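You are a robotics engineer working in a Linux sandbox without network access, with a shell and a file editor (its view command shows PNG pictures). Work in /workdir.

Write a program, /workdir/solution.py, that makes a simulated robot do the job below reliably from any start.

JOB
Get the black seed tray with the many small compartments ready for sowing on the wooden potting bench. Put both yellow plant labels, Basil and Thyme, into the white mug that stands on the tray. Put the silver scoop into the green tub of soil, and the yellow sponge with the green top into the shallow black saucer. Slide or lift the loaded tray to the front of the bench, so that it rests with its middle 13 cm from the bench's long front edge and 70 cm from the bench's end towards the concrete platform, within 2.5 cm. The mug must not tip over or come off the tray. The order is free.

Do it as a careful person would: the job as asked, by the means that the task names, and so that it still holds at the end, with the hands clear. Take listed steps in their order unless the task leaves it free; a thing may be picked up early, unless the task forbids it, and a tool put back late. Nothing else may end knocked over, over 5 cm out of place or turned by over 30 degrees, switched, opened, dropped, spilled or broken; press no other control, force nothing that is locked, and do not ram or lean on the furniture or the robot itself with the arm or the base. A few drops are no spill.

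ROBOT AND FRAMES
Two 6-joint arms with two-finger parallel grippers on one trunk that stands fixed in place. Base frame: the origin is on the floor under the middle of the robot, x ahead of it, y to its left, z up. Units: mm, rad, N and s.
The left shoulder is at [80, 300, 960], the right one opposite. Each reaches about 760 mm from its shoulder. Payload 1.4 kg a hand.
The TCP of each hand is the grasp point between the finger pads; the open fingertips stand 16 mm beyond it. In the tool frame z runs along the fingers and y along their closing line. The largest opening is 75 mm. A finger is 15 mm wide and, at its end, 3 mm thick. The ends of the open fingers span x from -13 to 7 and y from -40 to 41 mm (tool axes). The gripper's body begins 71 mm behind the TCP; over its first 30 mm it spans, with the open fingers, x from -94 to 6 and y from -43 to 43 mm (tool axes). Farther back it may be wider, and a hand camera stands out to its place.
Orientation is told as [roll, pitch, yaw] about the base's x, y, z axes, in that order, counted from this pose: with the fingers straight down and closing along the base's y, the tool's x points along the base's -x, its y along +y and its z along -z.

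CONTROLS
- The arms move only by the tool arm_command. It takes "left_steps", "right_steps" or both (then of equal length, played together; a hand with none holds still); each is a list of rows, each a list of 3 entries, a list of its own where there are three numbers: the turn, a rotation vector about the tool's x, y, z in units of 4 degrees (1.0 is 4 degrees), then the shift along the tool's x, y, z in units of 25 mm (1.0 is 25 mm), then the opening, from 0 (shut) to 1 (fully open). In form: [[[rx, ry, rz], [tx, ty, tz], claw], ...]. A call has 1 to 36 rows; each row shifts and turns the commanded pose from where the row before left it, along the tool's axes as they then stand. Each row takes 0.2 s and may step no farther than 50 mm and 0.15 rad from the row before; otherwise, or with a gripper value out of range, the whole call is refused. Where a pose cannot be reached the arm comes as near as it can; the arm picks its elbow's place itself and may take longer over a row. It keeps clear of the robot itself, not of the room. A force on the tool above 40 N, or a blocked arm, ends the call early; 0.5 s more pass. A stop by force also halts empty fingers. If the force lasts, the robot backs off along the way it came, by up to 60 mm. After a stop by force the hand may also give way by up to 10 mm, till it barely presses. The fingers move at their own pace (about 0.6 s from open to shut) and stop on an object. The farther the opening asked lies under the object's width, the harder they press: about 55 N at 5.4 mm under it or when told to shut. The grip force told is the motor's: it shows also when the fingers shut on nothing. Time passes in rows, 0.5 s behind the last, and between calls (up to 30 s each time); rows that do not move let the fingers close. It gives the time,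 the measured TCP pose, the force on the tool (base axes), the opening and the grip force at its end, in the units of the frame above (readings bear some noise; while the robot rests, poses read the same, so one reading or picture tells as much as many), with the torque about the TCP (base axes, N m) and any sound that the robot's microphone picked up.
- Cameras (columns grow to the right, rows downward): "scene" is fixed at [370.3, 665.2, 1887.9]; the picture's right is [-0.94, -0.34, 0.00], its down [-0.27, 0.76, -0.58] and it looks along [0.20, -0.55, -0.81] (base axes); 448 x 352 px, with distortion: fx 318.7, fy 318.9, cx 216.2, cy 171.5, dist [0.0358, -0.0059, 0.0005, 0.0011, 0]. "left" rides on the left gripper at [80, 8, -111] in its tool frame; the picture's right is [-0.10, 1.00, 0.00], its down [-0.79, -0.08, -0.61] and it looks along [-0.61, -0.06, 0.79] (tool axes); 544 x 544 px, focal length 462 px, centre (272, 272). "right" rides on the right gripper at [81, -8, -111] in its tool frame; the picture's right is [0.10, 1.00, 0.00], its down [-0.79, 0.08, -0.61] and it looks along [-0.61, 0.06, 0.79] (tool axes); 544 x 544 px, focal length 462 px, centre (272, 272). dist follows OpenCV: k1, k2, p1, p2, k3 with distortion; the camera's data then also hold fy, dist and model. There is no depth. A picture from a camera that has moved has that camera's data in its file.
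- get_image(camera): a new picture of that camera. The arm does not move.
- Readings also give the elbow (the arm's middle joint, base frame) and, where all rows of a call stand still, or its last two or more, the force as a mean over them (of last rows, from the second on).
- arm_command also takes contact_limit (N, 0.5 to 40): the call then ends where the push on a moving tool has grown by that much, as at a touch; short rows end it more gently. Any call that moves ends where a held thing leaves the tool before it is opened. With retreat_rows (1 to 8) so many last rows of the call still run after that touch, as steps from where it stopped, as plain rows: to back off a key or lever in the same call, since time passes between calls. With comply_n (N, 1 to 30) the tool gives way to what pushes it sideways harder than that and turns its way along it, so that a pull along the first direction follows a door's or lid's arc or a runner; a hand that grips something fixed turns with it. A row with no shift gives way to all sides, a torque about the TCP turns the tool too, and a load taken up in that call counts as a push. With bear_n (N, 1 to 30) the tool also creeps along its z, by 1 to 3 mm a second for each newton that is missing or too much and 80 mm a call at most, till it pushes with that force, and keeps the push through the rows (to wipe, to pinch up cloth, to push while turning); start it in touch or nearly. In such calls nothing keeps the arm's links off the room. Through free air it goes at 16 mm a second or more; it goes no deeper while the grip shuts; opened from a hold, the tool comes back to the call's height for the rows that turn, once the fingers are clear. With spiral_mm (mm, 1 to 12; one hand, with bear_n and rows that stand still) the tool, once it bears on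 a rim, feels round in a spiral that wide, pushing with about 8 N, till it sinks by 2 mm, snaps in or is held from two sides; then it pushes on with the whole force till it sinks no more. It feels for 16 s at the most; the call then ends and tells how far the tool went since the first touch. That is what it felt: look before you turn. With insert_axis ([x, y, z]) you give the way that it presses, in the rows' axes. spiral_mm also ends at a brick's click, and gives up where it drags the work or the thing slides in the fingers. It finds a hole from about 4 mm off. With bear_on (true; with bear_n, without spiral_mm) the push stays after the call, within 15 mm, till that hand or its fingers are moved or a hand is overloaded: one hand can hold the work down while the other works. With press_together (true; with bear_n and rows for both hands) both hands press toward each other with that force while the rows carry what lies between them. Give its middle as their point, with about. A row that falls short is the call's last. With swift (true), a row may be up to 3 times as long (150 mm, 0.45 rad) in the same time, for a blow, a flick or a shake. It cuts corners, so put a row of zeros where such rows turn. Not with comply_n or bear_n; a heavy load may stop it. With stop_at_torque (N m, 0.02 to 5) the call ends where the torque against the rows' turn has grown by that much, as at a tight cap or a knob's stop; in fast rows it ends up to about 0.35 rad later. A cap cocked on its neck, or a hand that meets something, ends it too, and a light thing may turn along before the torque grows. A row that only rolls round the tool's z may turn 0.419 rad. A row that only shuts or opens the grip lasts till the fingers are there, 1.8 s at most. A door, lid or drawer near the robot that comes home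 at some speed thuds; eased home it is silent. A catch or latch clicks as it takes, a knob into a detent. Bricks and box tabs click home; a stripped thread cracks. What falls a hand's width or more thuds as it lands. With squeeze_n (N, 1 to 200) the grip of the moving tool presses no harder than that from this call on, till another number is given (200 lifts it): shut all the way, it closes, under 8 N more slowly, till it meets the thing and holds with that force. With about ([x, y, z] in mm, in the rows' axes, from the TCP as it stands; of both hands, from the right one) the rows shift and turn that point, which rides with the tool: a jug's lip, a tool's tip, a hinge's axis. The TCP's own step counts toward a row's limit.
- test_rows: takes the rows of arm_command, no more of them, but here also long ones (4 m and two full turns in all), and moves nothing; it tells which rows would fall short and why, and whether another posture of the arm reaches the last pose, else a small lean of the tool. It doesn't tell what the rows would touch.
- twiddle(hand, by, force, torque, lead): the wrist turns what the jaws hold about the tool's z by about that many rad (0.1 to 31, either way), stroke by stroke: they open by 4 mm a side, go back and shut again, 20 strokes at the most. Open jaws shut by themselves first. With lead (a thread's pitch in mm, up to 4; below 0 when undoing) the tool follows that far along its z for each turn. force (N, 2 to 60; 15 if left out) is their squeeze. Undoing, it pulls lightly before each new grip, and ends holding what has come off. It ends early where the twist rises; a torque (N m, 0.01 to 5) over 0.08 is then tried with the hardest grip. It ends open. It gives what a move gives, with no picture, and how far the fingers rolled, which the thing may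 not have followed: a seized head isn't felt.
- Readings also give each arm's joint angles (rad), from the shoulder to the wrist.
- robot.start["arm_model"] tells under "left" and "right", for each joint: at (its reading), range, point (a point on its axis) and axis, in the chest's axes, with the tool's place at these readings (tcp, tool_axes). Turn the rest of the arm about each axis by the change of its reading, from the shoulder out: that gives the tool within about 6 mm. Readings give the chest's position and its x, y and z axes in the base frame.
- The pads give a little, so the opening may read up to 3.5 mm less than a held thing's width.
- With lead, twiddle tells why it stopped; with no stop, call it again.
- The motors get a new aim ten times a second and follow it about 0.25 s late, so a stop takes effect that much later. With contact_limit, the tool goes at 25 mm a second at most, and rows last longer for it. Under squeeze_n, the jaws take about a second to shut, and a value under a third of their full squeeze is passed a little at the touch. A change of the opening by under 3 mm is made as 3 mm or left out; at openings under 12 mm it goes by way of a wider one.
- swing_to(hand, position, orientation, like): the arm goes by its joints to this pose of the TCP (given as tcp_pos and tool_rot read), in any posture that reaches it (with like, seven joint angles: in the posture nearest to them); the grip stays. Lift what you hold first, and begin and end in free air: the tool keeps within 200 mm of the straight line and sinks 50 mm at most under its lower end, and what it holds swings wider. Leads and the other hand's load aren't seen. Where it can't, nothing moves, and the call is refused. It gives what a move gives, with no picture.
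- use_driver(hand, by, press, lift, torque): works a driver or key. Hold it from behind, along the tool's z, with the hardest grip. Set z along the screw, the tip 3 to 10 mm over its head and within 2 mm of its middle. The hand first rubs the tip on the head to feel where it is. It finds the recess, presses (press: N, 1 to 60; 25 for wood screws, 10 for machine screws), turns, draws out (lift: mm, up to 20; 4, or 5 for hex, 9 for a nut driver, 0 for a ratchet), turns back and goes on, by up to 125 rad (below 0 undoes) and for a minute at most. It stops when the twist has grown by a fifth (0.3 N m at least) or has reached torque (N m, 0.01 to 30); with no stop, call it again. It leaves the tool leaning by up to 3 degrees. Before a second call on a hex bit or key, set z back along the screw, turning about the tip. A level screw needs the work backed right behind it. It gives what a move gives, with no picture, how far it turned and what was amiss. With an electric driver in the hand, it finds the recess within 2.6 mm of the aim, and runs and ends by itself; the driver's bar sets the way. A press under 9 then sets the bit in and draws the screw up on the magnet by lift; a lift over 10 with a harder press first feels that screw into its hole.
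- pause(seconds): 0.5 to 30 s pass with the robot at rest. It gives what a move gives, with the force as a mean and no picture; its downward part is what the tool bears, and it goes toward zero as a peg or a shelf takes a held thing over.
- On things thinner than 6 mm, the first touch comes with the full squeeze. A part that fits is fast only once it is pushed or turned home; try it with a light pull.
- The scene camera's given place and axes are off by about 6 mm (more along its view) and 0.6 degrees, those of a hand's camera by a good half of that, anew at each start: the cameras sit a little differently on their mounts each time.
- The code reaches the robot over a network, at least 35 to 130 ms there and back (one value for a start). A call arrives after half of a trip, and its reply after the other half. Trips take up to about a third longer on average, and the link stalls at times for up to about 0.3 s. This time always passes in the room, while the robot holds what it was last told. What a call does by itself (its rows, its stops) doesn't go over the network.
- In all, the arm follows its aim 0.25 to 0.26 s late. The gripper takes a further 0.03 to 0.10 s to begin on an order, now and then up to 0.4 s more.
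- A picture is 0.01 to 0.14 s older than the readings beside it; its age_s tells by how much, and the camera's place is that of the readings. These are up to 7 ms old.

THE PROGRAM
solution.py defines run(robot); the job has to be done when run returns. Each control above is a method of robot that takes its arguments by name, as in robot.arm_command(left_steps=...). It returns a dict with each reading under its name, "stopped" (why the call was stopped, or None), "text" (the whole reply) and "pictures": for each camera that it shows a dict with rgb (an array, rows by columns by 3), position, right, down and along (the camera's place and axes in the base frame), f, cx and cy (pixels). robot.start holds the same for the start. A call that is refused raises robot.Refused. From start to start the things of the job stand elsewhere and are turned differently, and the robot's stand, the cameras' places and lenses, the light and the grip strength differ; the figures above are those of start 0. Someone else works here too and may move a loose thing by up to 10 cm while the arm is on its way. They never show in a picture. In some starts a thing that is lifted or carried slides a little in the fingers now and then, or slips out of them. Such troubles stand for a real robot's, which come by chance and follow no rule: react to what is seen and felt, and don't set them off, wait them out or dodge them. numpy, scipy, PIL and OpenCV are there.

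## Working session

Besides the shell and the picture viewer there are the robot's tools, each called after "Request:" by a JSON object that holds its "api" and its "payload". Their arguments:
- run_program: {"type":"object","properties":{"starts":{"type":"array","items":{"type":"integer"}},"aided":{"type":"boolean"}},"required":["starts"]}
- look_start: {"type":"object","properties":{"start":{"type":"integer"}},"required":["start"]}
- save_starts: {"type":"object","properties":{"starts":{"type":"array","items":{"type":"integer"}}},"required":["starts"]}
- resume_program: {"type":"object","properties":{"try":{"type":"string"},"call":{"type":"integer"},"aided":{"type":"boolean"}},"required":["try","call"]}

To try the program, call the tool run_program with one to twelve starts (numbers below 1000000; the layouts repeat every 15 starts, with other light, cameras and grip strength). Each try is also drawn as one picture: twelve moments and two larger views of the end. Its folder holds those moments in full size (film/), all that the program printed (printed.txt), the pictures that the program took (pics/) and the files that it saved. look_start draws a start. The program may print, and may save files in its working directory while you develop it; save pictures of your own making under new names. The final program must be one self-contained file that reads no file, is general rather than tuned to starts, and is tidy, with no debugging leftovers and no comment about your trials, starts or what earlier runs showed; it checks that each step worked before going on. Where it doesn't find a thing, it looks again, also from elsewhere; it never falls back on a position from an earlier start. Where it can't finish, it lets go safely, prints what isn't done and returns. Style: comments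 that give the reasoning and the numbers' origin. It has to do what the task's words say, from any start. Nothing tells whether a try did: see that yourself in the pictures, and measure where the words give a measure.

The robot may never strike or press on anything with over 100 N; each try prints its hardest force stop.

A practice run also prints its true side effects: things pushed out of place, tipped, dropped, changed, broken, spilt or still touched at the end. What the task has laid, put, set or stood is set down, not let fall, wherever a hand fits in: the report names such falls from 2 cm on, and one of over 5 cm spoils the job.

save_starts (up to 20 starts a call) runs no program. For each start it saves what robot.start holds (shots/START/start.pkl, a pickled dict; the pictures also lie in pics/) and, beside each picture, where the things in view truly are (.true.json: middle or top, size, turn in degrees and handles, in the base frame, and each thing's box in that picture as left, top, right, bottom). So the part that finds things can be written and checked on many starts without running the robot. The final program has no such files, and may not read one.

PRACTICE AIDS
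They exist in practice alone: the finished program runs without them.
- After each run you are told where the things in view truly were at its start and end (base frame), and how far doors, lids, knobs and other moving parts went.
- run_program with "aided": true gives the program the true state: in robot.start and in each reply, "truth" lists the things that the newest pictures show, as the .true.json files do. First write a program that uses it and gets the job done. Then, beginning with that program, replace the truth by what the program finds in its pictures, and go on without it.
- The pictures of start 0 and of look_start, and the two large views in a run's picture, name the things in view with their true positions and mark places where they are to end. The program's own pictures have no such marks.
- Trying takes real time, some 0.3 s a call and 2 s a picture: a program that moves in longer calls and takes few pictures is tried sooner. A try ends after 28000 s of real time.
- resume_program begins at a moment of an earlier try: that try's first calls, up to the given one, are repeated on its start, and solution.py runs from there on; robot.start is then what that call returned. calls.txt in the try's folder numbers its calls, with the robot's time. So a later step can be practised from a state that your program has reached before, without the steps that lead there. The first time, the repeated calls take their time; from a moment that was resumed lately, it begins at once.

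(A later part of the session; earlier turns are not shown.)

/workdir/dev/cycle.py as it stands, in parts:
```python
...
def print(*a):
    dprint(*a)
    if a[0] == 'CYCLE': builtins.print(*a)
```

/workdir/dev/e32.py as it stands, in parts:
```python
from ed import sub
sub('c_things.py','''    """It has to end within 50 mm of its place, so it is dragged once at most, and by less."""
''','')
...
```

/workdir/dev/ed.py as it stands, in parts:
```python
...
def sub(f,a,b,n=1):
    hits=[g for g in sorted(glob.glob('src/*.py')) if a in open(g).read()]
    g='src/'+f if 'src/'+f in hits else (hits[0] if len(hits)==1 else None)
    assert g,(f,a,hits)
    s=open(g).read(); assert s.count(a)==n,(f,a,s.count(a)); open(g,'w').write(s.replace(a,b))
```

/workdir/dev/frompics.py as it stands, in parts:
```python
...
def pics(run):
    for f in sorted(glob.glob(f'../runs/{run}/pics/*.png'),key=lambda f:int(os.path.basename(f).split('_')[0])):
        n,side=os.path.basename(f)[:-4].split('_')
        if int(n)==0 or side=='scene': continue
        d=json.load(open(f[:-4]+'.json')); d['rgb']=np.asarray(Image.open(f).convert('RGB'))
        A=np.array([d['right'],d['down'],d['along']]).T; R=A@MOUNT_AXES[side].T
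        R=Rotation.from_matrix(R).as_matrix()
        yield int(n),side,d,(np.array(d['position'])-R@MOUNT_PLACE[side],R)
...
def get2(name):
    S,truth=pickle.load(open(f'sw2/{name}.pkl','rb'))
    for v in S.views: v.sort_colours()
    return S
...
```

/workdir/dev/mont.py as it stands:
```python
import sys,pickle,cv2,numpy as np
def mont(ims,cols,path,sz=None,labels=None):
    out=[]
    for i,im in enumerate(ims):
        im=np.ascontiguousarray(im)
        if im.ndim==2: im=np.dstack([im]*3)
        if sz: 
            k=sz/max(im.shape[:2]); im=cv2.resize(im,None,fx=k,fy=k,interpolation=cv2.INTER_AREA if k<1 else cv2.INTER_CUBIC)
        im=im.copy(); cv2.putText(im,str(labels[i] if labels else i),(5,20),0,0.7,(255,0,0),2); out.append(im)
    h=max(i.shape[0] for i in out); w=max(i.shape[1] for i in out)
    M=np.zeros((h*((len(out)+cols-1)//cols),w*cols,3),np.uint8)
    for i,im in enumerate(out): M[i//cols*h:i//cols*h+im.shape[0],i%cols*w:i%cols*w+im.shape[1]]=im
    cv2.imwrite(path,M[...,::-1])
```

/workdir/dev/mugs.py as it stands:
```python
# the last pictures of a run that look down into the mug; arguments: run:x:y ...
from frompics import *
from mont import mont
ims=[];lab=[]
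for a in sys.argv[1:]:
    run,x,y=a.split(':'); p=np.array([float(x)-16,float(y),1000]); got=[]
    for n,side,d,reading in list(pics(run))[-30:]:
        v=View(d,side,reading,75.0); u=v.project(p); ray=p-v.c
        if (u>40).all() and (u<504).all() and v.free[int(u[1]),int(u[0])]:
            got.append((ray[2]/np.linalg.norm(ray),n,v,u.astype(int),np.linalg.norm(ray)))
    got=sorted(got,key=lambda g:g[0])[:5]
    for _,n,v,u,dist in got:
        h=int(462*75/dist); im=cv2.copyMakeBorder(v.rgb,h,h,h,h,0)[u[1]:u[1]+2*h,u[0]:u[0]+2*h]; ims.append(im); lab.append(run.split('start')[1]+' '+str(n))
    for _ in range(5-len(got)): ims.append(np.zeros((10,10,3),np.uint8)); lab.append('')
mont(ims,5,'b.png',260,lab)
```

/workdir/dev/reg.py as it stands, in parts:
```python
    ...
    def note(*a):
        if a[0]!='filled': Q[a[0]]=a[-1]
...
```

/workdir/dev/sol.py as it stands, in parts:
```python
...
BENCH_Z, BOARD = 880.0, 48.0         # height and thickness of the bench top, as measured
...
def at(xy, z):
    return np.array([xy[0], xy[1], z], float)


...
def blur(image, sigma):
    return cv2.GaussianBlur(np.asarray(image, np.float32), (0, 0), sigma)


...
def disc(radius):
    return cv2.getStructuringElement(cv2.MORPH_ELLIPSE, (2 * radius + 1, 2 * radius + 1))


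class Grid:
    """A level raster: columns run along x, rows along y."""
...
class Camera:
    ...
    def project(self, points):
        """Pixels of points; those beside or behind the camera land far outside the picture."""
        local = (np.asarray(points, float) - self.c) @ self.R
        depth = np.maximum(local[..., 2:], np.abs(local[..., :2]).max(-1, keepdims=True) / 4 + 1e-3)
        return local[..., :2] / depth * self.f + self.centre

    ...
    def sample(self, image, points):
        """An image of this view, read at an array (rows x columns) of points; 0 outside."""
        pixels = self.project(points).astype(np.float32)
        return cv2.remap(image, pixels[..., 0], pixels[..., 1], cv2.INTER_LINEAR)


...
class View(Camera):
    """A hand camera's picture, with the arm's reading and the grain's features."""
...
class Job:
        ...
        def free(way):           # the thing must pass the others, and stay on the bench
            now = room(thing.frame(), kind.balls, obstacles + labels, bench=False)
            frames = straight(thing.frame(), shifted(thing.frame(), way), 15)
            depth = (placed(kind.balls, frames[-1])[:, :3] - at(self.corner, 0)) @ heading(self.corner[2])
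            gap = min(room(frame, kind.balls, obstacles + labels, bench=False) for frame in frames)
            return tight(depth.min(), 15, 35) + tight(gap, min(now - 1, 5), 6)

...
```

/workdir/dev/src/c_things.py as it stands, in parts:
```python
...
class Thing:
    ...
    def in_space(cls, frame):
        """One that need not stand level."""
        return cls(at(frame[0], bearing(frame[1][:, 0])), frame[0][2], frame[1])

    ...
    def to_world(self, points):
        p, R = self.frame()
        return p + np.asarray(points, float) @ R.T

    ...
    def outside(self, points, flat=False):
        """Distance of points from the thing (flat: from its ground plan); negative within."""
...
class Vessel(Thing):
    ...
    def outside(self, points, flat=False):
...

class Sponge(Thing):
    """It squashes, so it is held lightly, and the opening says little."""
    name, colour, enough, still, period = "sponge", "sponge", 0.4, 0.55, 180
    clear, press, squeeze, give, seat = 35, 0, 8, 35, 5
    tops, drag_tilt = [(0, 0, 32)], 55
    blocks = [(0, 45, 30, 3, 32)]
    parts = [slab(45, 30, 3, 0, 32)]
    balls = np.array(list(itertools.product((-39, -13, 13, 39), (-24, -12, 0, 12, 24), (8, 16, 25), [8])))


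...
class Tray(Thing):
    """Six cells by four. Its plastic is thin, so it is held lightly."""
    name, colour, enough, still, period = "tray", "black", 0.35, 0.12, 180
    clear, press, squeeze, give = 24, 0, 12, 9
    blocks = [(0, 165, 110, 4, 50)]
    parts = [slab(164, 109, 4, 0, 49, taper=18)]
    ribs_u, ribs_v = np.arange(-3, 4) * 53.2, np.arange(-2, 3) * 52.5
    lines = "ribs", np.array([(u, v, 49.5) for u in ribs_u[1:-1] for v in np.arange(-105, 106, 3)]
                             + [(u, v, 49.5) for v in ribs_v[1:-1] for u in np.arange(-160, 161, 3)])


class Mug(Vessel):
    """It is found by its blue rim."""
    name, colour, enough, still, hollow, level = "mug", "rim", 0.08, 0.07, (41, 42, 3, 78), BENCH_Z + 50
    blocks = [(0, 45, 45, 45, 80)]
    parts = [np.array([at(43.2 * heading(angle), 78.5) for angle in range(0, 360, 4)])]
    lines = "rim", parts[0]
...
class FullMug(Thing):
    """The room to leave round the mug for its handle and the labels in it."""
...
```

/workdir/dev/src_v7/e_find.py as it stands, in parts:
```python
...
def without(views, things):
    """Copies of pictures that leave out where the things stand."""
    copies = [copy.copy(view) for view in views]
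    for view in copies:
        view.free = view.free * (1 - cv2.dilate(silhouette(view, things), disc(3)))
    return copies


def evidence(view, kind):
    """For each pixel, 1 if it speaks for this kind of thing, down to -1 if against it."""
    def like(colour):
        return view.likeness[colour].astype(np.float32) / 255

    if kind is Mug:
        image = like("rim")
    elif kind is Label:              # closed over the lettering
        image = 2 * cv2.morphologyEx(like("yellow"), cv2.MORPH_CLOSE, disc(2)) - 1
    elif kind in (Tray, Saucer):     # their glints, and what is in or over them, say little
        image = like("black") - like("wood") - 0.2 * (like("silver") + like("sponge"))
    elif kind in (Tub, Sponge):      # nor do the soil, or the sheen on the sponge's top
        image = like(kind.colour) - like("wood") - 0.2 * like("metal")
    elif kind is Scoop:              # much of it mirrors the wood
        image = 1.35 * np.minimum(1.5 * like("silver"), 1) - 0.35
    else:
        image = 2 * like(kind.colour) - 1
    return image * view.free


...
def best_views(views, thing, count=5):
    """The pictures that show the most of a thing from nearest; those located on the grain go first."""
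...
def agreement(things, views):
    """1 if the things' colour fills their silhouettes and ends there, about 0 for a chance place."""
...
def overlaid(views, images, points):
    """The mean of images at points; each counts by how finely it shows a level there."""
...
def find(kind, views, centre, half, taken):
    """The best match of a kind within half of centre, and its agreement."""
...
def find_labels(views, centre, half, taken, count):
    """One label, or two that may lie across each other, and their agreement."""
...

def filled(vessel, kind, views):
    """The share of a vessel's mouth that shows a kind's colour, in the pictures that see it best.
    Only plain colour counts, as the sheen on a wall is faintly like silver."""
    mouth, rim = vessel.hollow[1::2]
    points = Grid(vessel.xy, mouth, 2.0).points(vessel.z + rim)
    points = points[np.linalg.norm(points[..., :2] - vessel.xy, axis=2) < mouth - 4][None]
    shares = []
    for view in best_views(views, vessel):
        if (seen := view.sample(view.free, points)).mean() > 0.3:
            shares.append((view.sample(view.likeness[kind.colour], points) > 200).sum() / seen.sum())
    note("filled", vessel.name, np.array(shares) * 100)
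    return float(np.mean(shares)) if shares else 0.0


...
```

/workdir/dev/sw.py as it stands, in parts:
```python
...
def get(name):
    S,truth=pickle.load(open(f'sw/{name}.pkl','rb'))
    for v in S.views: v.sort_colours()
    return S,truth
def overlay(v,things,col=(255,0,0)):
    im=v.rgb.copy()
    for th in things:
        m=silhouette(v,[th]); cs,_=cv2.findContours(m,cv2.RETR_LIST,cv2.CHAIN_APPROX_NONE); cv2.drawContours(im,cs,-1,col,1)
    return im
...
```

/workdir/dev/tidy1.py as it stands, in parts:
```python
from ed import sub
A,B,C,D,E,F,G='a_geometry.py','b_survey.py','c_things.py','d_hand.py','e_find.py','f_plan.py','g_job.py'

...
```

Request:
{"api": "run_program", "payload": {"starts": [97,98,99,100,101,108]}}

```text
start 97: the program ran to its end; ended at 498 s after 241 calls; force stops 0; side effects: none; picture: runs/039_start97/film.png
truly, at the start (base frame, mm): plant label middle [511.0, -268.0, 883.0], turned 3.0 degrees; enamel mug middle [578.0, -55.0, 970.0], turned 0.0 degrees; plant label middle [494.0, -295.0, 881.0], turned -75.0 degrees; soil scoop middle [479.0, 242.0, 901.0], turned 89.0 degrees; green soil tub middle [665.0, 337.0, 926.0], turned 168.0 degrees; sponge middle [679.0, -244.0, 896.0]; black pot saucer middle [630.0, -450.0, 892.0], turned 0.0 degrees; seed tray middle [583.0, -10.0, 905.0], turned 6.0 degrees; potting bench top top [760.0, -230.0, 880.0], turned -90.0 degrees; hand brush middle [540.0, -650.0, 919.0], turned -88.0 degrees; right potting bench drawer middle [680.0, -552.0, 741.0], slid to -0.0 (shut 0.0, open 385.0)
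truly, at the end (base frame, mm): enamel mug middle [578.0, -222.0, 970.0], turned 1.0 degrees; plant label middle [559.0, -225.0, 978.0], turned -70.0 degrees; soil scoop middle [677.0, 369.0, 953.0], turned 70.0 degrees; green soil tub middle [665.0, 337.0, 926.0], turned 168.0 degrees; sponge middle [636.0, -453.0, 900.0]; black pot saucer middle [630.0, -450.0, 892.0], turned 0.0 degrees; seed tray middle [582.0, -177.0, 905.0], turned 7.0 degrees; potting bench top top [760.0, -230.0, 880.0], turned -90.0 degrees; hand brush middle [540.0, -650.0, 919.0], turned -88.0 degrees
truly, parts that move: right potting bench drawer slides from 0 (shut) to 385 (open) mm: -0 at the start, -0 to -0 on the way, -0 at the end; left potting bench drawer slides from 0 (shut) to 385 (open) mm: 0 at the start, 0 to 0 on the way, 0 at the end; desk fan speed dial turns from 0 (shut) to 120 (open) degrees: 0 at the start, 0 to 0 on the way, 0 at the end
The job is done.

start 98: the program ran to its end; ended at 593 s after 275 calls; force stops 0; side effects: none; picture: runs/039_start98/film.png
truly, at the start (base frame, mm): plant label middle [509.0, -170.0, 883.0], turned -2.0 degrees; enamel mug middle [645.0, 35.0, 970.0], turned 0.0 degrees; plant label middle [520.0, -230.0, 881.0], turned 0.0 degrees; soil scoop middle [495.0, 390.0, 901.0], turned 90.0 degrees; green soil tub middle [650.0, 410.0, 926.0], turned 0.0 degrees; sponge middle [650.0, -200.0, 896.0]; black pot saucer middle [630.0, -350.0, 892.0], turned 0.0 degrees; seed tray middle [650.0, 80.0, 905.0], turned 6.0 degrees; potting bench top top [760.0, -130.0, 880.0], turned -90.0 degrees; hand brush middle [540.0, -550.0, 919.0], turned -88.0 degrees; left potting bench drawer middle [680.0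, 193.0, 741.0], slid to 0.0 (shut 0.0, open 385.0); right potting bench drawer middle [680.0, -452.0, 741.0], slid to -0.0 (shut 0.0, open 385.0)
truly, at the end (base frame, mm): plant label middle [569.0, -124.0, 977.0], turned -117.0 degrees; enamel mug middle [587.0, -127.0, 970.0], turned 1.0 degrees; soil scoop middle [636.0, 443.0, 952.0], turned 99.0 degrees; green soil tub middle [650.0, 410.0, 926.0], turned 0.0 degrees; sponge middle [633.0, -350.0, 900.0]; black pot saucer middle [630.0, -350.0, 892.0], turned 0.0 degrees; seed tray middle [590.0, -77.0, 905.0], turned 7.0 degrees; potting bench top top [760.0, -130.0, 880.0], turned -90.0 degrees; hand brush middle [540.0, -550.0, 919.0], turned -88.0 degrees
truly, parts that move: left potting bench drawer slides from 0 (shut) to 385 (open) mm: 0 at the start, 0 to 0 on the way, 0 at the end; right potting bench drawer slides from 0 (shut) to 385 (open) mm: -0 at the start, -0 to -0 on the way, -0 at the end; desk fan vanes turns from 0 (shut) to 180 (open) degrees: 0 at the start, 0 to 0 on the way, 0 at the end; small spray bottle trigger turns from 0 (shut) to 20 (open) degrees: -0 at the start, -0 to -0 on the way, -0 at the end; desk fan speed dial turns from 0 (shut) to 120 (open) degrees: 0 at the start, 0 to 0 on the way, 0 at the end
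The job is done.

start 99: the program ran to its end; ended at 672 s after 322 calls; force stops 0; side effects: none; picture: runs/039_start99/film.png
truly, at the start (base frame, mm): plant label middle [562.0, -170.0, 883.0], turned 3.0 degrees; enamel mug middle [630.0, 54.0, 970.0], turned 0.0 degrees; plant label middle [545.0, -223.0, 881.0], turned -16.0 degrees; soil scoop middle [545.0, 390.0, 901.0], turned 90.0 degrees; green soil tub middle [710.0, 370.0, 926.0], turned 1.0 degrees; sponge middle [706.0, -110.0, 896.0]; black pot saucer middle [680.0, -350.0, 892.0], turned 0.0 degrees; seed tray middle [635.0, 99.0, 905.0], turned 6.0 degrees; potting bench top top [810.0, -130.0, 880.0], turned -90.0 degrees; hand brush middle [590.0, -550.0, 919.0], turned -88.0 degrees; left potting bench drawer middle [730.0, 193.0, 741.0], slid to 0.0 (shut 0.0, open 385.0); right potting bench drawer middle [730.0, -452.0, 741.0], slid to -0.0 (shut 0.0, open 385.0)
truly, at the end (base frame, mm): enamel mug middle [632.0, -131.0, 970.0], turned 7.0 degrees; plant label middle [612.0, -134.0, 977.0], turned -95.0 degrees; soil scoop middle [699.0, 398.0, 951.0], turned 106.0 degrees; green soil tub middle [710.0, 370.0, 926.0], turned 1.0 degrees; sponge middle [679.0, -353.0, 900.0]; black pot saucer middle [680.0, -350.0, 892.0], turned 0.0 degrees; seed tray middle [631.0, -85.0, 905.0], turned 13.0 degrees; potting bench top top [810.0, -130.0, 880.0], turned -90.0 degrees; hand brush middle [590.0, -552.0, 919.0], turned -88.0 degrees
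truly, parts that move: left potting bench drawer slides from 0 (shut) to 385 (open) mm: 0 at the start, 0 to 0 on the way, 0 at the end; right potting bench drawer slides from 0 (shut) to 385 (open) mm: -0 at the start, -0 to -0 on the way, -0 at the end; small spray bottle trigger turns from 0 (shut) to 20 (open) degrees: -0 at the start, -0 to -0 on the way, -0 at the end; desk fan speed dial turns from 0 (shut) to 120 (open) degrees: 0 at the start, 0 to 0 on the way, 0 at the end
Looking again, as the tray did not arrive.
The job is done.

start 100: the program ran to its end; ended at 515 s after 254 calls; force stops 0; side effects: none; picture: runs/039_start100/film.png
truly, at the start (base frame, mm): plant label middle [509.0, -120.0, 883.0], turned -2.0 degrees; enamel mug middle [645.0, 85.0, 970.0], turned 0.0 degrees; plant label middle [520.0, -180.0, 881.0], turned 0.0 degrees; soil scoop middle [495.0, 440.0, 901.0], turned 90.0 degrees; green soil tub middle [650.0, 460.0, 926.0], turned 0.0 degrees; sponge middle [650.0, -150.0, 896.0]; black pot saucer middle [630.0, -300.0, 892.0], turned 0.0 degrees; seed tray middle [650.0, 130.0, 905.0], turned 6.0 degrees; potting bench top top [760.0, -80.0, 880.0], turned -90.0 degrees; hand brush middle [540.0, -500.0, 919.0], turned -88.0 degrees; left potting bench drawer middle [680.0, 243.0, 741.0], slid to 0.0 (shut 0.0, open 385.0); right potting bench drawer middle [680.0, -402.0, 741.0], slid to -0.0 (shut 0.0, open 385.0)
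truly, at the end (base frame, mm): plant label middle [572.0, -74.0, 977.0], turned -101.0 degrees; enamel mug middle [589.0, -70.0, 970.0], turned 3.0 degrees; plant label middle [570.0, -69.0, 977.0], turned -104.0 degrees; soil scoop middle [641.0, 494.0, 952.0], turned 103.0 degrees; green soil tub middle [650.0, 460.0, 926.0], turned 0.0 degrees; sponge middle [633.0, -301.0, 900.0]; black pot saucer middle [630.0, -300.0, 892.0], turned 0.0 degrees; seed tray middle [592.0, -25.0, 905.0], turned 9.0 degrees; hand brush middle [540.0, -500.0, 919.0], turned -88.0 degrees
truly, parts that move: left potting bench drawer slides from 0 (shut) to 385 (open) mm: 0 at the start, 0 to 0 on the way, 0 at the end; right potting bench drawer slides from 0 (shut) to 385 (open) mm: -0 at the start, -0 to -0 on the way, -0 at the end; desk fan speed dial turns from 0 (shut) to 120 (open) degrees: 0 at the start, 0 to 0 on the way, 0 at the end; desk fan vanes turns from 0 (shut) to 180 (open) degrees: 0 at the start, 0 to 0 on the way, 0 at the end; small spray bottle trigger turns from 0 (shut) to 20 (open) degrees: -0 at the start, -0 to -0 on the way, -0 at the end
The job is done.

start 101: the program ran to its end; ended at 516 s after 249 calls; force stops 0; side effects: none; picture: runs/039_start101/film.png
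truly, at the start (base frame, mm): plant label middle [510.0, -170.0, 884.0], turned 0.0 degrees; enamel mug middle [595.0, 43.0, 970.0], turned 0.0 degrees; plant label middle [519.0, -202.0, 881.0], turned 6.0 degrees; soil scoop middle [490.0, 443.0, 901.0], turned 86.0 degrees; green soil tub middle [678.0, 423.0, 926.0], turned -179.0 degrees; sponge middle [693.0, -132.0, 896.0]; black pot saucer middle [630.0, -350.0, 892.0], turned 0.0 degrees; seed tray middle [600.0, 88.0, 905.0], turned 6.0 degrees; potting bench top top [760.0, -130.0, 880.0], turned -90.0 degrees; hand brush middle [540.0, -550.0, 919.0], turned -88.0 degrees; left potting bench drawer middle [680.0, 193.0, 741.0], slid to 0.0 (shut 0.0, open 385.0); right potting bench drawer middle [680.0, -452.0, 741.0], slid to -0.0 (shut 0.0, open 385.0)
truly, at the end (base frame, mm): enamel mug middle [584.0, -124.0, 970.0], turned 2.0 degrees; plant label middle [562.0, -124.0, 981.0], turned -44.0 degrees; soil scoop middle [669.0, 460.0, 953.0], turned 104.0 degrees; green soil tub middle [678.0, 423.0, 926.0], turned -179.0 degrees; sponge middle [631.0, -350.0, 900.0]; black pot saucer middle [630.0, -350.0, 892.0], turned 0.0 degrees; seed tray middle [588.0, -79.0, 905.0], turned 8.0 degrees; hand brush middle [540.0, -550.0, 919.0], turned -88.0 degrees
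truly, parts that move: left potting bench drawer slides from 0 (shut) to 385 (open) mm: 0 at the start, 0 to 0 on the way, 0 at the end; right potting bench drawer slides from 0 (shut) to 385 (open) mm: -0 at the start, -0 to -0 on the way, -0 at the end; desk fan vanes turns from 0 (shut) to 180 (open) degrees: 0 at the start, 0 to 0 on the way, 0 at the end; small spray bottle trigger turns from 0 (shut) to 20 (open) degrees: -0 at the start, -0 to -0 on the way, -0 at the end; desk fan speed dial turns from 0 (shut) to 120 (open) degrees: 0 at the start, 0 to 0 on the way, 0 at the end
The job is done.

start 108: the program ran to its end; ended at 699 s after 336 calls; force stops 0; side effects: none; picture: runs/039_start108/film.png
truly, at the start (base frame, mm): plant label middle [510.0, -170.0, 882.0], turned 0.0 degrees; enamel mug middle [581.0, 59.0, 970.0], turned 0.0 degrees; plant label middle [491.0, -259.0, 881.0], turned -7.0 degrees; soil scoop middle [481.0, 447.0, 901.0], turned 88.0 degrees; green soil tub middle [667.0, 399.0, 926.0], turned -88.0 degrees; sponge middle [602.0, -130.0, 896.0]; black pot saucer middle [630.0, -350.0, 892.0], turned 0.0 degrees; seed tray middle [586.0, 104.0, 905.0], turned 6.0 degrees; potting bench top top [760.0, -130.0, 880.0], turned -90.0 degrees; left potting bench drawer middle [680.0, 193.0, 741.0], slid to 0.0 (shut 0.0, open 385.0); right potting bench drawer middle [680.0, -452.0, 741.0], slid to -0.0 (shut 0.0, open 385.0)
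truly, at the end (base frame, mm): enamel mug middle [582.0, -123.0, 970.0], turned 0.0 degrees; plant label middle [563.0, -123.0, 977.0], turned -99.0 degrees; soil scoop middle [679.0, 443.0, 955.0], turned 97.0 degrees; green soil tub middle [665.0, 398.0, 926.0], turned -88.0 degrees; sponge middle [634.0, -355.0, 900.0]; black pot saucer middle [630.0, -352.0, 892.0], turned 0.0 degrees; seed tray middle [587.0, -79.0, 905.0], turned 6.0 degrees; potting bench top top [760.0, -130.0, 880.0], turned -90.0 degrees; hand brush middle [540.0, -550.0, 919.0], turned -88.0 degrees
truly, parts that move: left potting bench drawer slides from 0 (shut) to 385 (open) mm: 0 at the start, 0 to 0 on the way, 0 at the end; right potting bench drawer slides from 0 (shut) to 385 (open) mm: -0 at the start, -0 to -0 on the way, -0 at the end; desk fan speed dial turns from 0 (shut) to 120 (open) degrees: 0 at the start, 0 to 0 on the way, 0 at the end; small spray bottle trigger turns from 0 (shut) to 20 (open) degrees: -0 at the start, -0 to -0 on the way, -0 at the end; desk fan vanes turns from 0 (shut) to 180 (open) degrees: 0 at the start, 0 to 0 on the way, 0 at the end
Looking again, as the left arm was stopped: stopped in row 4 (left hand): the held thing left the tool; the commanded pose is now the measured one.
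The job is done.
```

```bash
cd /workdir/dev; python3 mugs.py 039_start97:578:-222 039_start98:587:-127 039_start99:632:-131 039_start101:584:-124 039_start108:582:-123; cat drop.py
```

```text
# practice only: let things fall on purpose along the carry
import random
RNG = random.Random()
DROPS = {Label: 1, Sponge: 1, Scoop: 1}
SHARE = (0.15, 0.9)
_go, _follow, _init = Job.go, Hand.follow, Job.__init__
def _init2(self, robot):
    _init(self, robot); RNG.seed(int(np.asarray(robot.start['pictures']['scene']['rgb']).sum()))
def _go2(self, hand, pose, near=None, step=32):
    hand.drop = bool(hand.held and near and DROPS.get(hand.held.kind, 0) > 0)
    try: return _go(self, hand, pose, near, step)
    finally: hand.drop = False
def _follow2(self, path, rest=0, **o):
    if not getattr(self, 'drop', False): return _follow(self, path, rest, **o)
    self.drop = False; DROPS[self.held.kind] -= 1
    share = RNG.uniform(*SHARE); k = max(1, int(len(path) * share))
    _follow(self, path[:k]); p, R = self.held.frame(self.pose()); dprint('DROP', self.held.kind.name, round(share, 2), p, R[2])
    self.claw = min(1, (self.held.width + 14) / 75); _follow(self, path[k:k + 1], 3); self.claw = 0; _follow(self, [], 8)
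    raise Failed('dropped on purpose')
Job.go, Hand.follow, Job.__init__ = _go2, _follow2, _init2
```

View /workdir/dev/b.png

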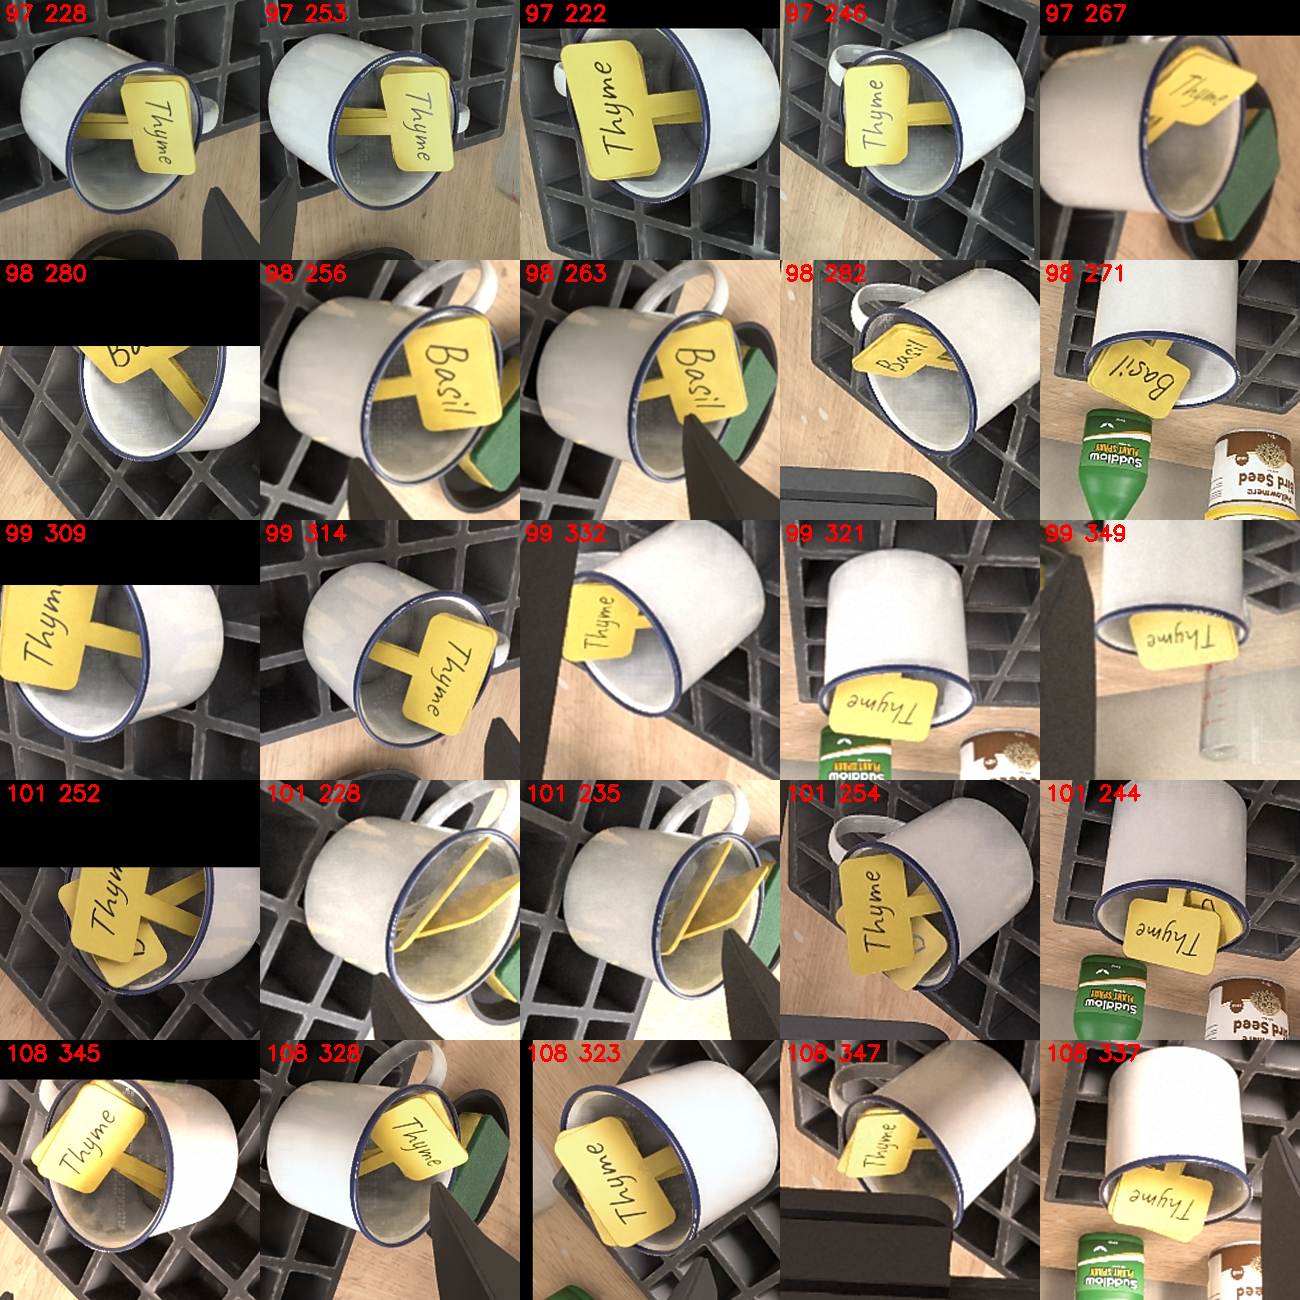

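```bash
cd /workdir/dev; cat > mugs2.py <<'E'
# every picture of a run that looks at the mug at its first place, after the survey; arguments: run x y
from frompics import *
from mont import mont
run,x,y=sys.argv[1:4]; p=np.array([float(x)-16,float(y),1000]); ims=[];lab=[]
for n,side,d,reading in list(pics(run))[22:-22]:
    v=View(d,side,reading,75.0); u=v.project(p); dist=np.linalg.norm(p-v.c)
    if side=='left' and (u>30).all() and (u<514).all() and v.free[int(u[1]),int(u[0])]:
        h=int(462*70/dist); ims.append(cv2.copyMakeBorder(v.rgb,h,h,h,h,0)[u[1]:u[1]+2*h,u[0]:u[0]+2*h]); lab.append(str(n))
mont(ims[:5],5,'b.png',280,lab[:5])
E
python3 mugs2.py 039_start99 630 54
```

```text
Traceback (most recent call last):
  File "/workdir/dev/mugs2.py", line 8, in <module>
    h=int(462*70/dist); ims.append(cv2.copyMakeBorder(v.rgb,h,h,h,h,0)[u[1]:u[1]+2*h,u[0]:u[0]+2*h]); lab.append(str(n))
                                   ~~~~~~~~~~~~~~~~~~~~~~~~~~~~~~~~~~~^^^^^^^^^^^^^^^^^^^^^^^^^^^^^
TypeError: slice indices must be integers or None or have an __index__ method
```

View /workdir/dev/b.png

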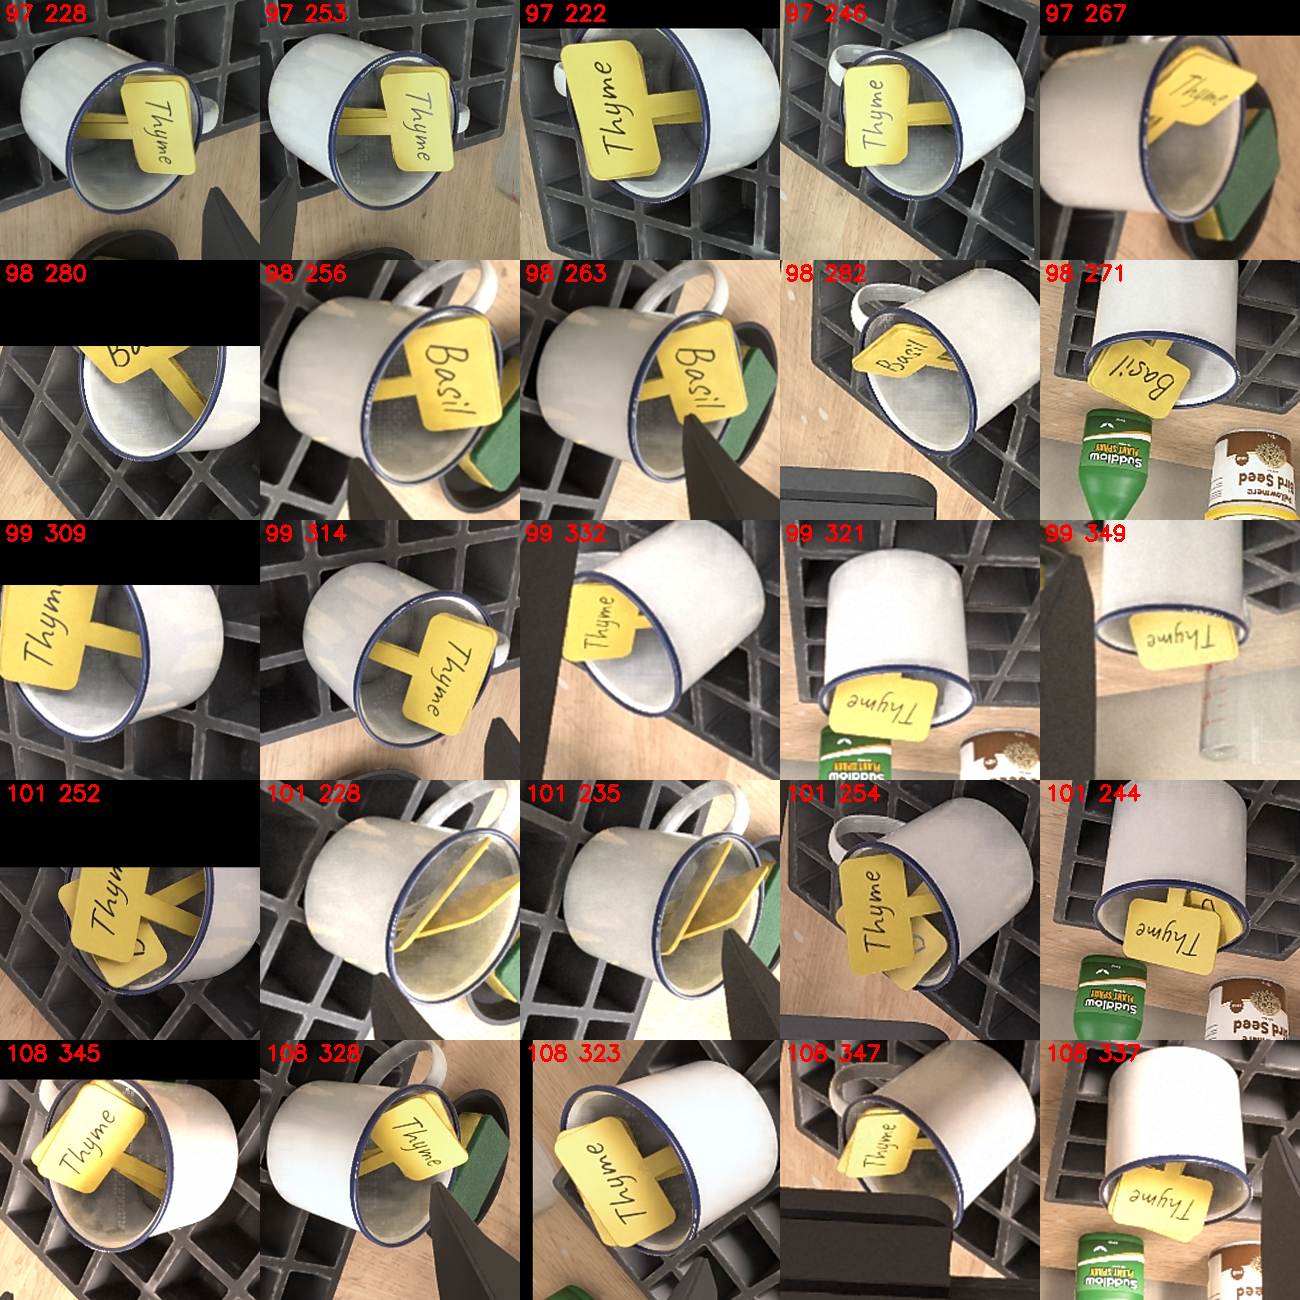

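```bash
cd /workdir/dev; sed -i 's/u=v.project(p);/u=v.project(p).astype(int);/' mugs2.py; python3 mugs2.py 039_start99 630 54 && echo ok
```

```text
ok
```

View /workdir/dev/b.png

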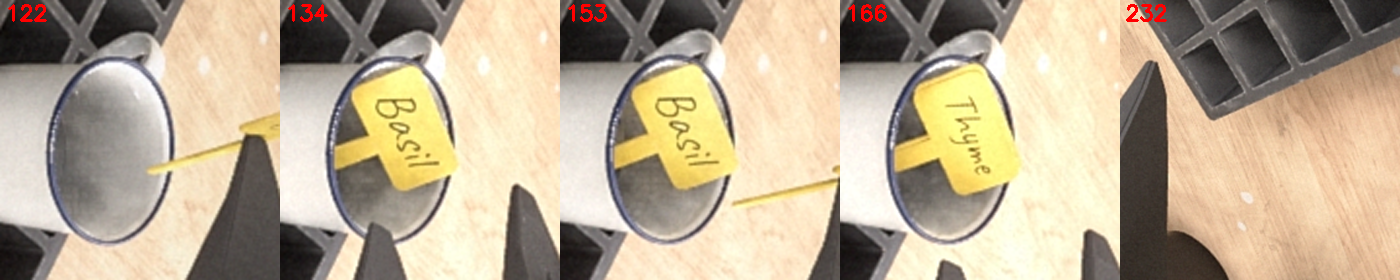

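```bash
cd /workdir/dev; cat > e33.py <<'E'
from ed import sub
sub('c_things.py','''class Sponge(Thing):
''','''class Stray(Label):
    """A label that has slipped and does not lie flat on the bench: it lies on the tray or across
    the mug's mouth, or leans in a cell. Part of it may be hidden."""
    enough, still = 0.6, 0.3
    clear, press = 25, 0


class Sponge(Thing):
''')
sub('c_things.py','''                             + [(u, v, 49.5) for v in ribs_v[1:-1] for u in np.arange(-160, 161, 3)])
''','''                             + [(u, v, 49.5) for v in ribs_v[1:-1] for u in np.arange(-160, 161, 3)])

    def cell(self, points):
        """The numbers of the cells that points lie in or over; 0 beside the tray."""
        local = (points - self.frame()[0]) @ self.axes
        column, row = np.digitize(local[..., 0], self.ribs_u) % 7, np.digitize(local[..., 1], self.ribs_v) % 5
        return (column + 7 * row) * (column * row > 0)
''')
sub('e_find.py','''    elif kind is Label:              # closed over the lettering
        image = 2 * cv2.morphologyEx(like("yellow"), cv2.MORPH_CLOSE, disc(2)) - 1
''','''    elif kind in (Label, Stray):     # closed over the lettering; one that leans may be in the shade
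        yellow = like("yellow") if kind is Label else like("sponge") - like("green")
        image = 2 * cv2.morphologyEx(yellow, cv2.MORPH_CLOSE, disc(2)) - 1
''')
sub('e_find.py','''def filled(vessel, kind, views):
''','''def in_sight(points, eye, tray, mug):
    """Which points the tray and the mug do not hide: up to the top of each, the ray from such a
    point crosses none of their walls."""
    def rising(top):
        share = np.clip((top - points[..., 2:]) / (eye[2] - points[..., 2:]), 0, 1)
        return np.linspace(points, points + share * (eye - points), 4)

    cells = tray.cell(rising(mug.z)[::3])
    within = mug.outside(rising(mug.z + mug.hollow[3]), flat=True) < 0
    return (cells[0] == cells[1]) & (within == within[0]).all(0)


def fit_stray(near, views, tray, mug):
    """The label, at any lean, that best explains the yellow near a point; and the agreement of the
    poorer of its head and its stem. Random poses are scattered ever more closely round the best."""
    spots = Grid((0, 0), (60, 40), 5.0).points(1).reshape(-1, 3) + [2.5, 2.5, 0]
    gap = Stray((0, 0, 0), 0).outside(spots, flat=True)
    spots, inner = spots[gap < 5], gap[gap < 5] < 0
    images, random = [blur(evidence(view, Stray), 1.5) for view in views], np.random.default_rng(0)

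    def sums(places, turns):     # for each pose and spot: the evidence, and how squarely it was seen
        axes, total = turns.as_matrix(), 0
        points = places[:, None] + spots @ axes.transpose(0, 2, 1)
        for view, image in zip(views, images):
            facing = np.abs(axes[:, :, 2] @ (view.c - near))[:, None] / np.linalg.norm(view.c - near)
            seen = facing * view.sample(view.free, points) * in_sight(points, view.c, tray, mug)
            total = total + np.array([seen * view.sample(image, points), seen])
        return total

    turns = Rotation.from_quat(random.normal(size=(1500, 4)))
    places = near - turns.apply(random.choice(spots[inner], len(turns)))
    for spread in np.geomspace(12, 0.5, 24):
        found, seen = sums(places, turns)
        best = np.argsort(found[:, inner].sum(1) - (found + seen)[:, ~inner].sum(1) / 4)[::-1]
        result = (places[best[0]], turns[best[0]].as_matrix()), found[best[0]], seen[best[0]]
        best = np.repeat(best[:int(4 + 2 * spread)], 10)
        scatter = spread * random.normal(size=(len(best), 6)) * (np.arange(len(best)) % 10 / 9)[:, None]
        places, turns = places[best] + scatter[:, :3], Rotation.from_rotvec(scatter[:, 3:] / 30) * turns[best]
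    frame, found, seen = result
    parts = inner & (spots[:, 0] > 17), inner & (spots[:, 0] < 17)
    return Stray.in_space(frame), min(found[part].sum() / (seen[part].sum() + 3) for part in parts)


def find_stray(views, tray, mug):
    """The best match of a label on or by the tray that does not stand in the mug, and its agreement.
    It is sought where the pictures' yellow meets in space."""
    grid = Grid(tray.xy, (190, 260), 5.0)
    images = [blur(evidence(view, Stray), 1.5) for view in views]
    points = np.array([grid.points(z) for z in BENCH_Z + np.arange(10, 160, 8)])
    yellow = np.array([blur(overlaid(views, images, level), 1) for level in points])
    best = None, 0.0
    for _ in range(3):
        near = points[np.unravel_index(yellow.argmax(), yellow.shape)]
        top = yellow.max()
        yellow[np.linalg.norm(points - near, axis=-1) < 60] = -1
        label, quality = fit_stray(near, best_views(views, Stray(at(near, 0), near[2]), 6), tray, mug)
        foot = min(label.to_world([(-50, 0, 1), (50, 0, 1)]), key=lambda end: end[2])
        note("stray", near, top, label.frame()[0], label.axes[:, 0] * 100, label.axes[:, 2] * 100, quality, foot - mug.frame()[0])
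        if quality > best[1] and not (mug.outside(foot, flat=True) < 0 and 0 < foot[2] - mug.z < 45):
            best = label, quality
    return best


def filled(vessel, kind, views):
''')
E
python3 e33.py; python3 build.py; cat > t35.py <<'E'
from frompics import *
from mont import mont
import time
np.set_printoptions(suppress=True,precision=0,linewidth=200)
def scene(name):
    S,truth=(get2(name),{}) if os.path.exists(f'sw2/{name}.pkl') else get(name)
    c=np.array([620,0,0]); tray=find(Tray,S.views,c,(150,300),[])[0]; mug=find(Mug,S.views,c,(150,300),[])[0]
    return S,truth,tray,mug
if __name__=='__main__':
  ims=[];lab=[]
  for name in sys.argv[1:]:
    S,truth,tray,mug=scene(name)
    print(name,[(x['centre'],x.get('yaw'),x.get('tilt')) for x in truth.get('plant label',[])])
    sol.note=lambda *a:None
    sp,q=find(Sponge,S.views,np.array([640,-250,0]),(150,250),[tray]); views=without(S.views,[sp])
    L,q=find_labels(without(views,[tray,FullMug(mug.pose)]),np.array([620,-100,0]),(185,400),[tray],1)
    if q>0.75: views=without(views,L)
    sol.note=lambda *a:print('  ',*[round(float(x),2) if isinstance(x,(float,np.floating)) else x for x in a])
    t=time.time(); s,q=find_stray(views,tray,mug); print('  ->',round(q,2),'%.0fs'%(time.time()-t))
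    sol.note=lambda *a:None
    if s:
        p=s.frame()[0]
        vs=best_views(S.views,s,5)
        for v in vs:
            u=v.project(p).astype(int); h=int(462*80/np.linalg.norm(p-v.c)); ims.append(cv2.copyMakeBorder(overlay(v,[s]),2*h,2*h,2*h,2*h,0)[max(0,u[1]+h):u[1]+3*h,max(0,u[0]+h):u[0]+3*h]); lab.append(name[9:])
        for _ in range(5-len(vs)): ims.append(np.zeros((10,10,3),np.uint8)); lab.append('')
  mont(ims,5,'b.png',220,lab)
E
python3 t35.py 017_start31_2 017_start34_1 019_start55_2 026_start79_1
```

```text
017_start31_2 [([560.0, -170.0, 881.0], 0.0, 0), ([744.0, 7.0, 933.0], -29.0, 86)]
   stray [789.  18. 922.] 0.36 [742.  14. 931.] [-91.  33. -27.] [-41. -84.  36.] 0.59 [ 85. -24. -12.]
   stray [719.  33. 922.] 0.29 [744.  13. 934.] [-68.  57. -47.] [-66. -75.   4.] 0.64 [ 98. -13. -20.]
   stray [ 814.   48. 1018.] 0.14 [ 781.   38. 1031.] [ 82.  44. -38.] [-33. -19. -93.] 0.05 [210.   6.  81.]
  -> 0.64 4s
017_start34_1 [([510.0, -170.0, 881.0], 1.0, 0), ([592.0, -66.0, 894.0], 85.0, 143)]
   stray [633. -72. 914.] 1.29 [590. -60. 894.] [96.  5. 26.] [-25.  50.  83.] 0.73 [-39. -99. -48.]
   stray [ 598. -112.  946.] 0.77 [645. -79. 903.] [-58.  79. -21.] [-10. -32. -94.] 0.0 [ 36. -78. -39.]
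   stray [ 653. -132.  898.] -0.0 [657. -63. 874.] [ 23. -97.  10.] [ 92.  18. -35.] 0.4 [ 66. -53. -62.]
  -> 0.73 5s
019_start55_2 [([547.0, 186.0, 931.0], -107.0, 180), ([520.0, -180.0, 881.0], 0.0, 0)]
   stray [500. 192. 930.] 0.99 [532. 185. 934.] [-95.  30.  -7.] [   7.    1. -100.] 0.93 [-133.  117.   -0.]
   stray [560. 177. 930.] 0.55 [533. 185. 931.] [-94.  32.  -9.] [ -8.   3. 100.] 0.89 [-131.  118.   -2.]
   stray [ 820.  177. 1010.] 0.35 [857. 156. 992.] [ 46.  87. -19.] [-52.  10. -85.] 0.49 [263. 116.  51.]
  -> 0.93 4s
026_start79_1 []
   stray [ 566.   28. 1026.] 1.04 [571.  34. 986.] [67. 33. 66.] [ 64.  19. -74.] 0.5 [-42. -20.  22.]
   stray [611.  33. 986.] 0.83 [573.  35. 985.] [64. 33. 70.] [ 65.  25. -71.] 0.53 [-38. -19.  19.]
   stray [ 536.  -27. 1034.] 0.14 [ 558.    8. 1013.] [ 64.  56. -52.] [ 42. -83. -36.] 0.69 [10. -2. 57.]
  -> 0.69 5s
```

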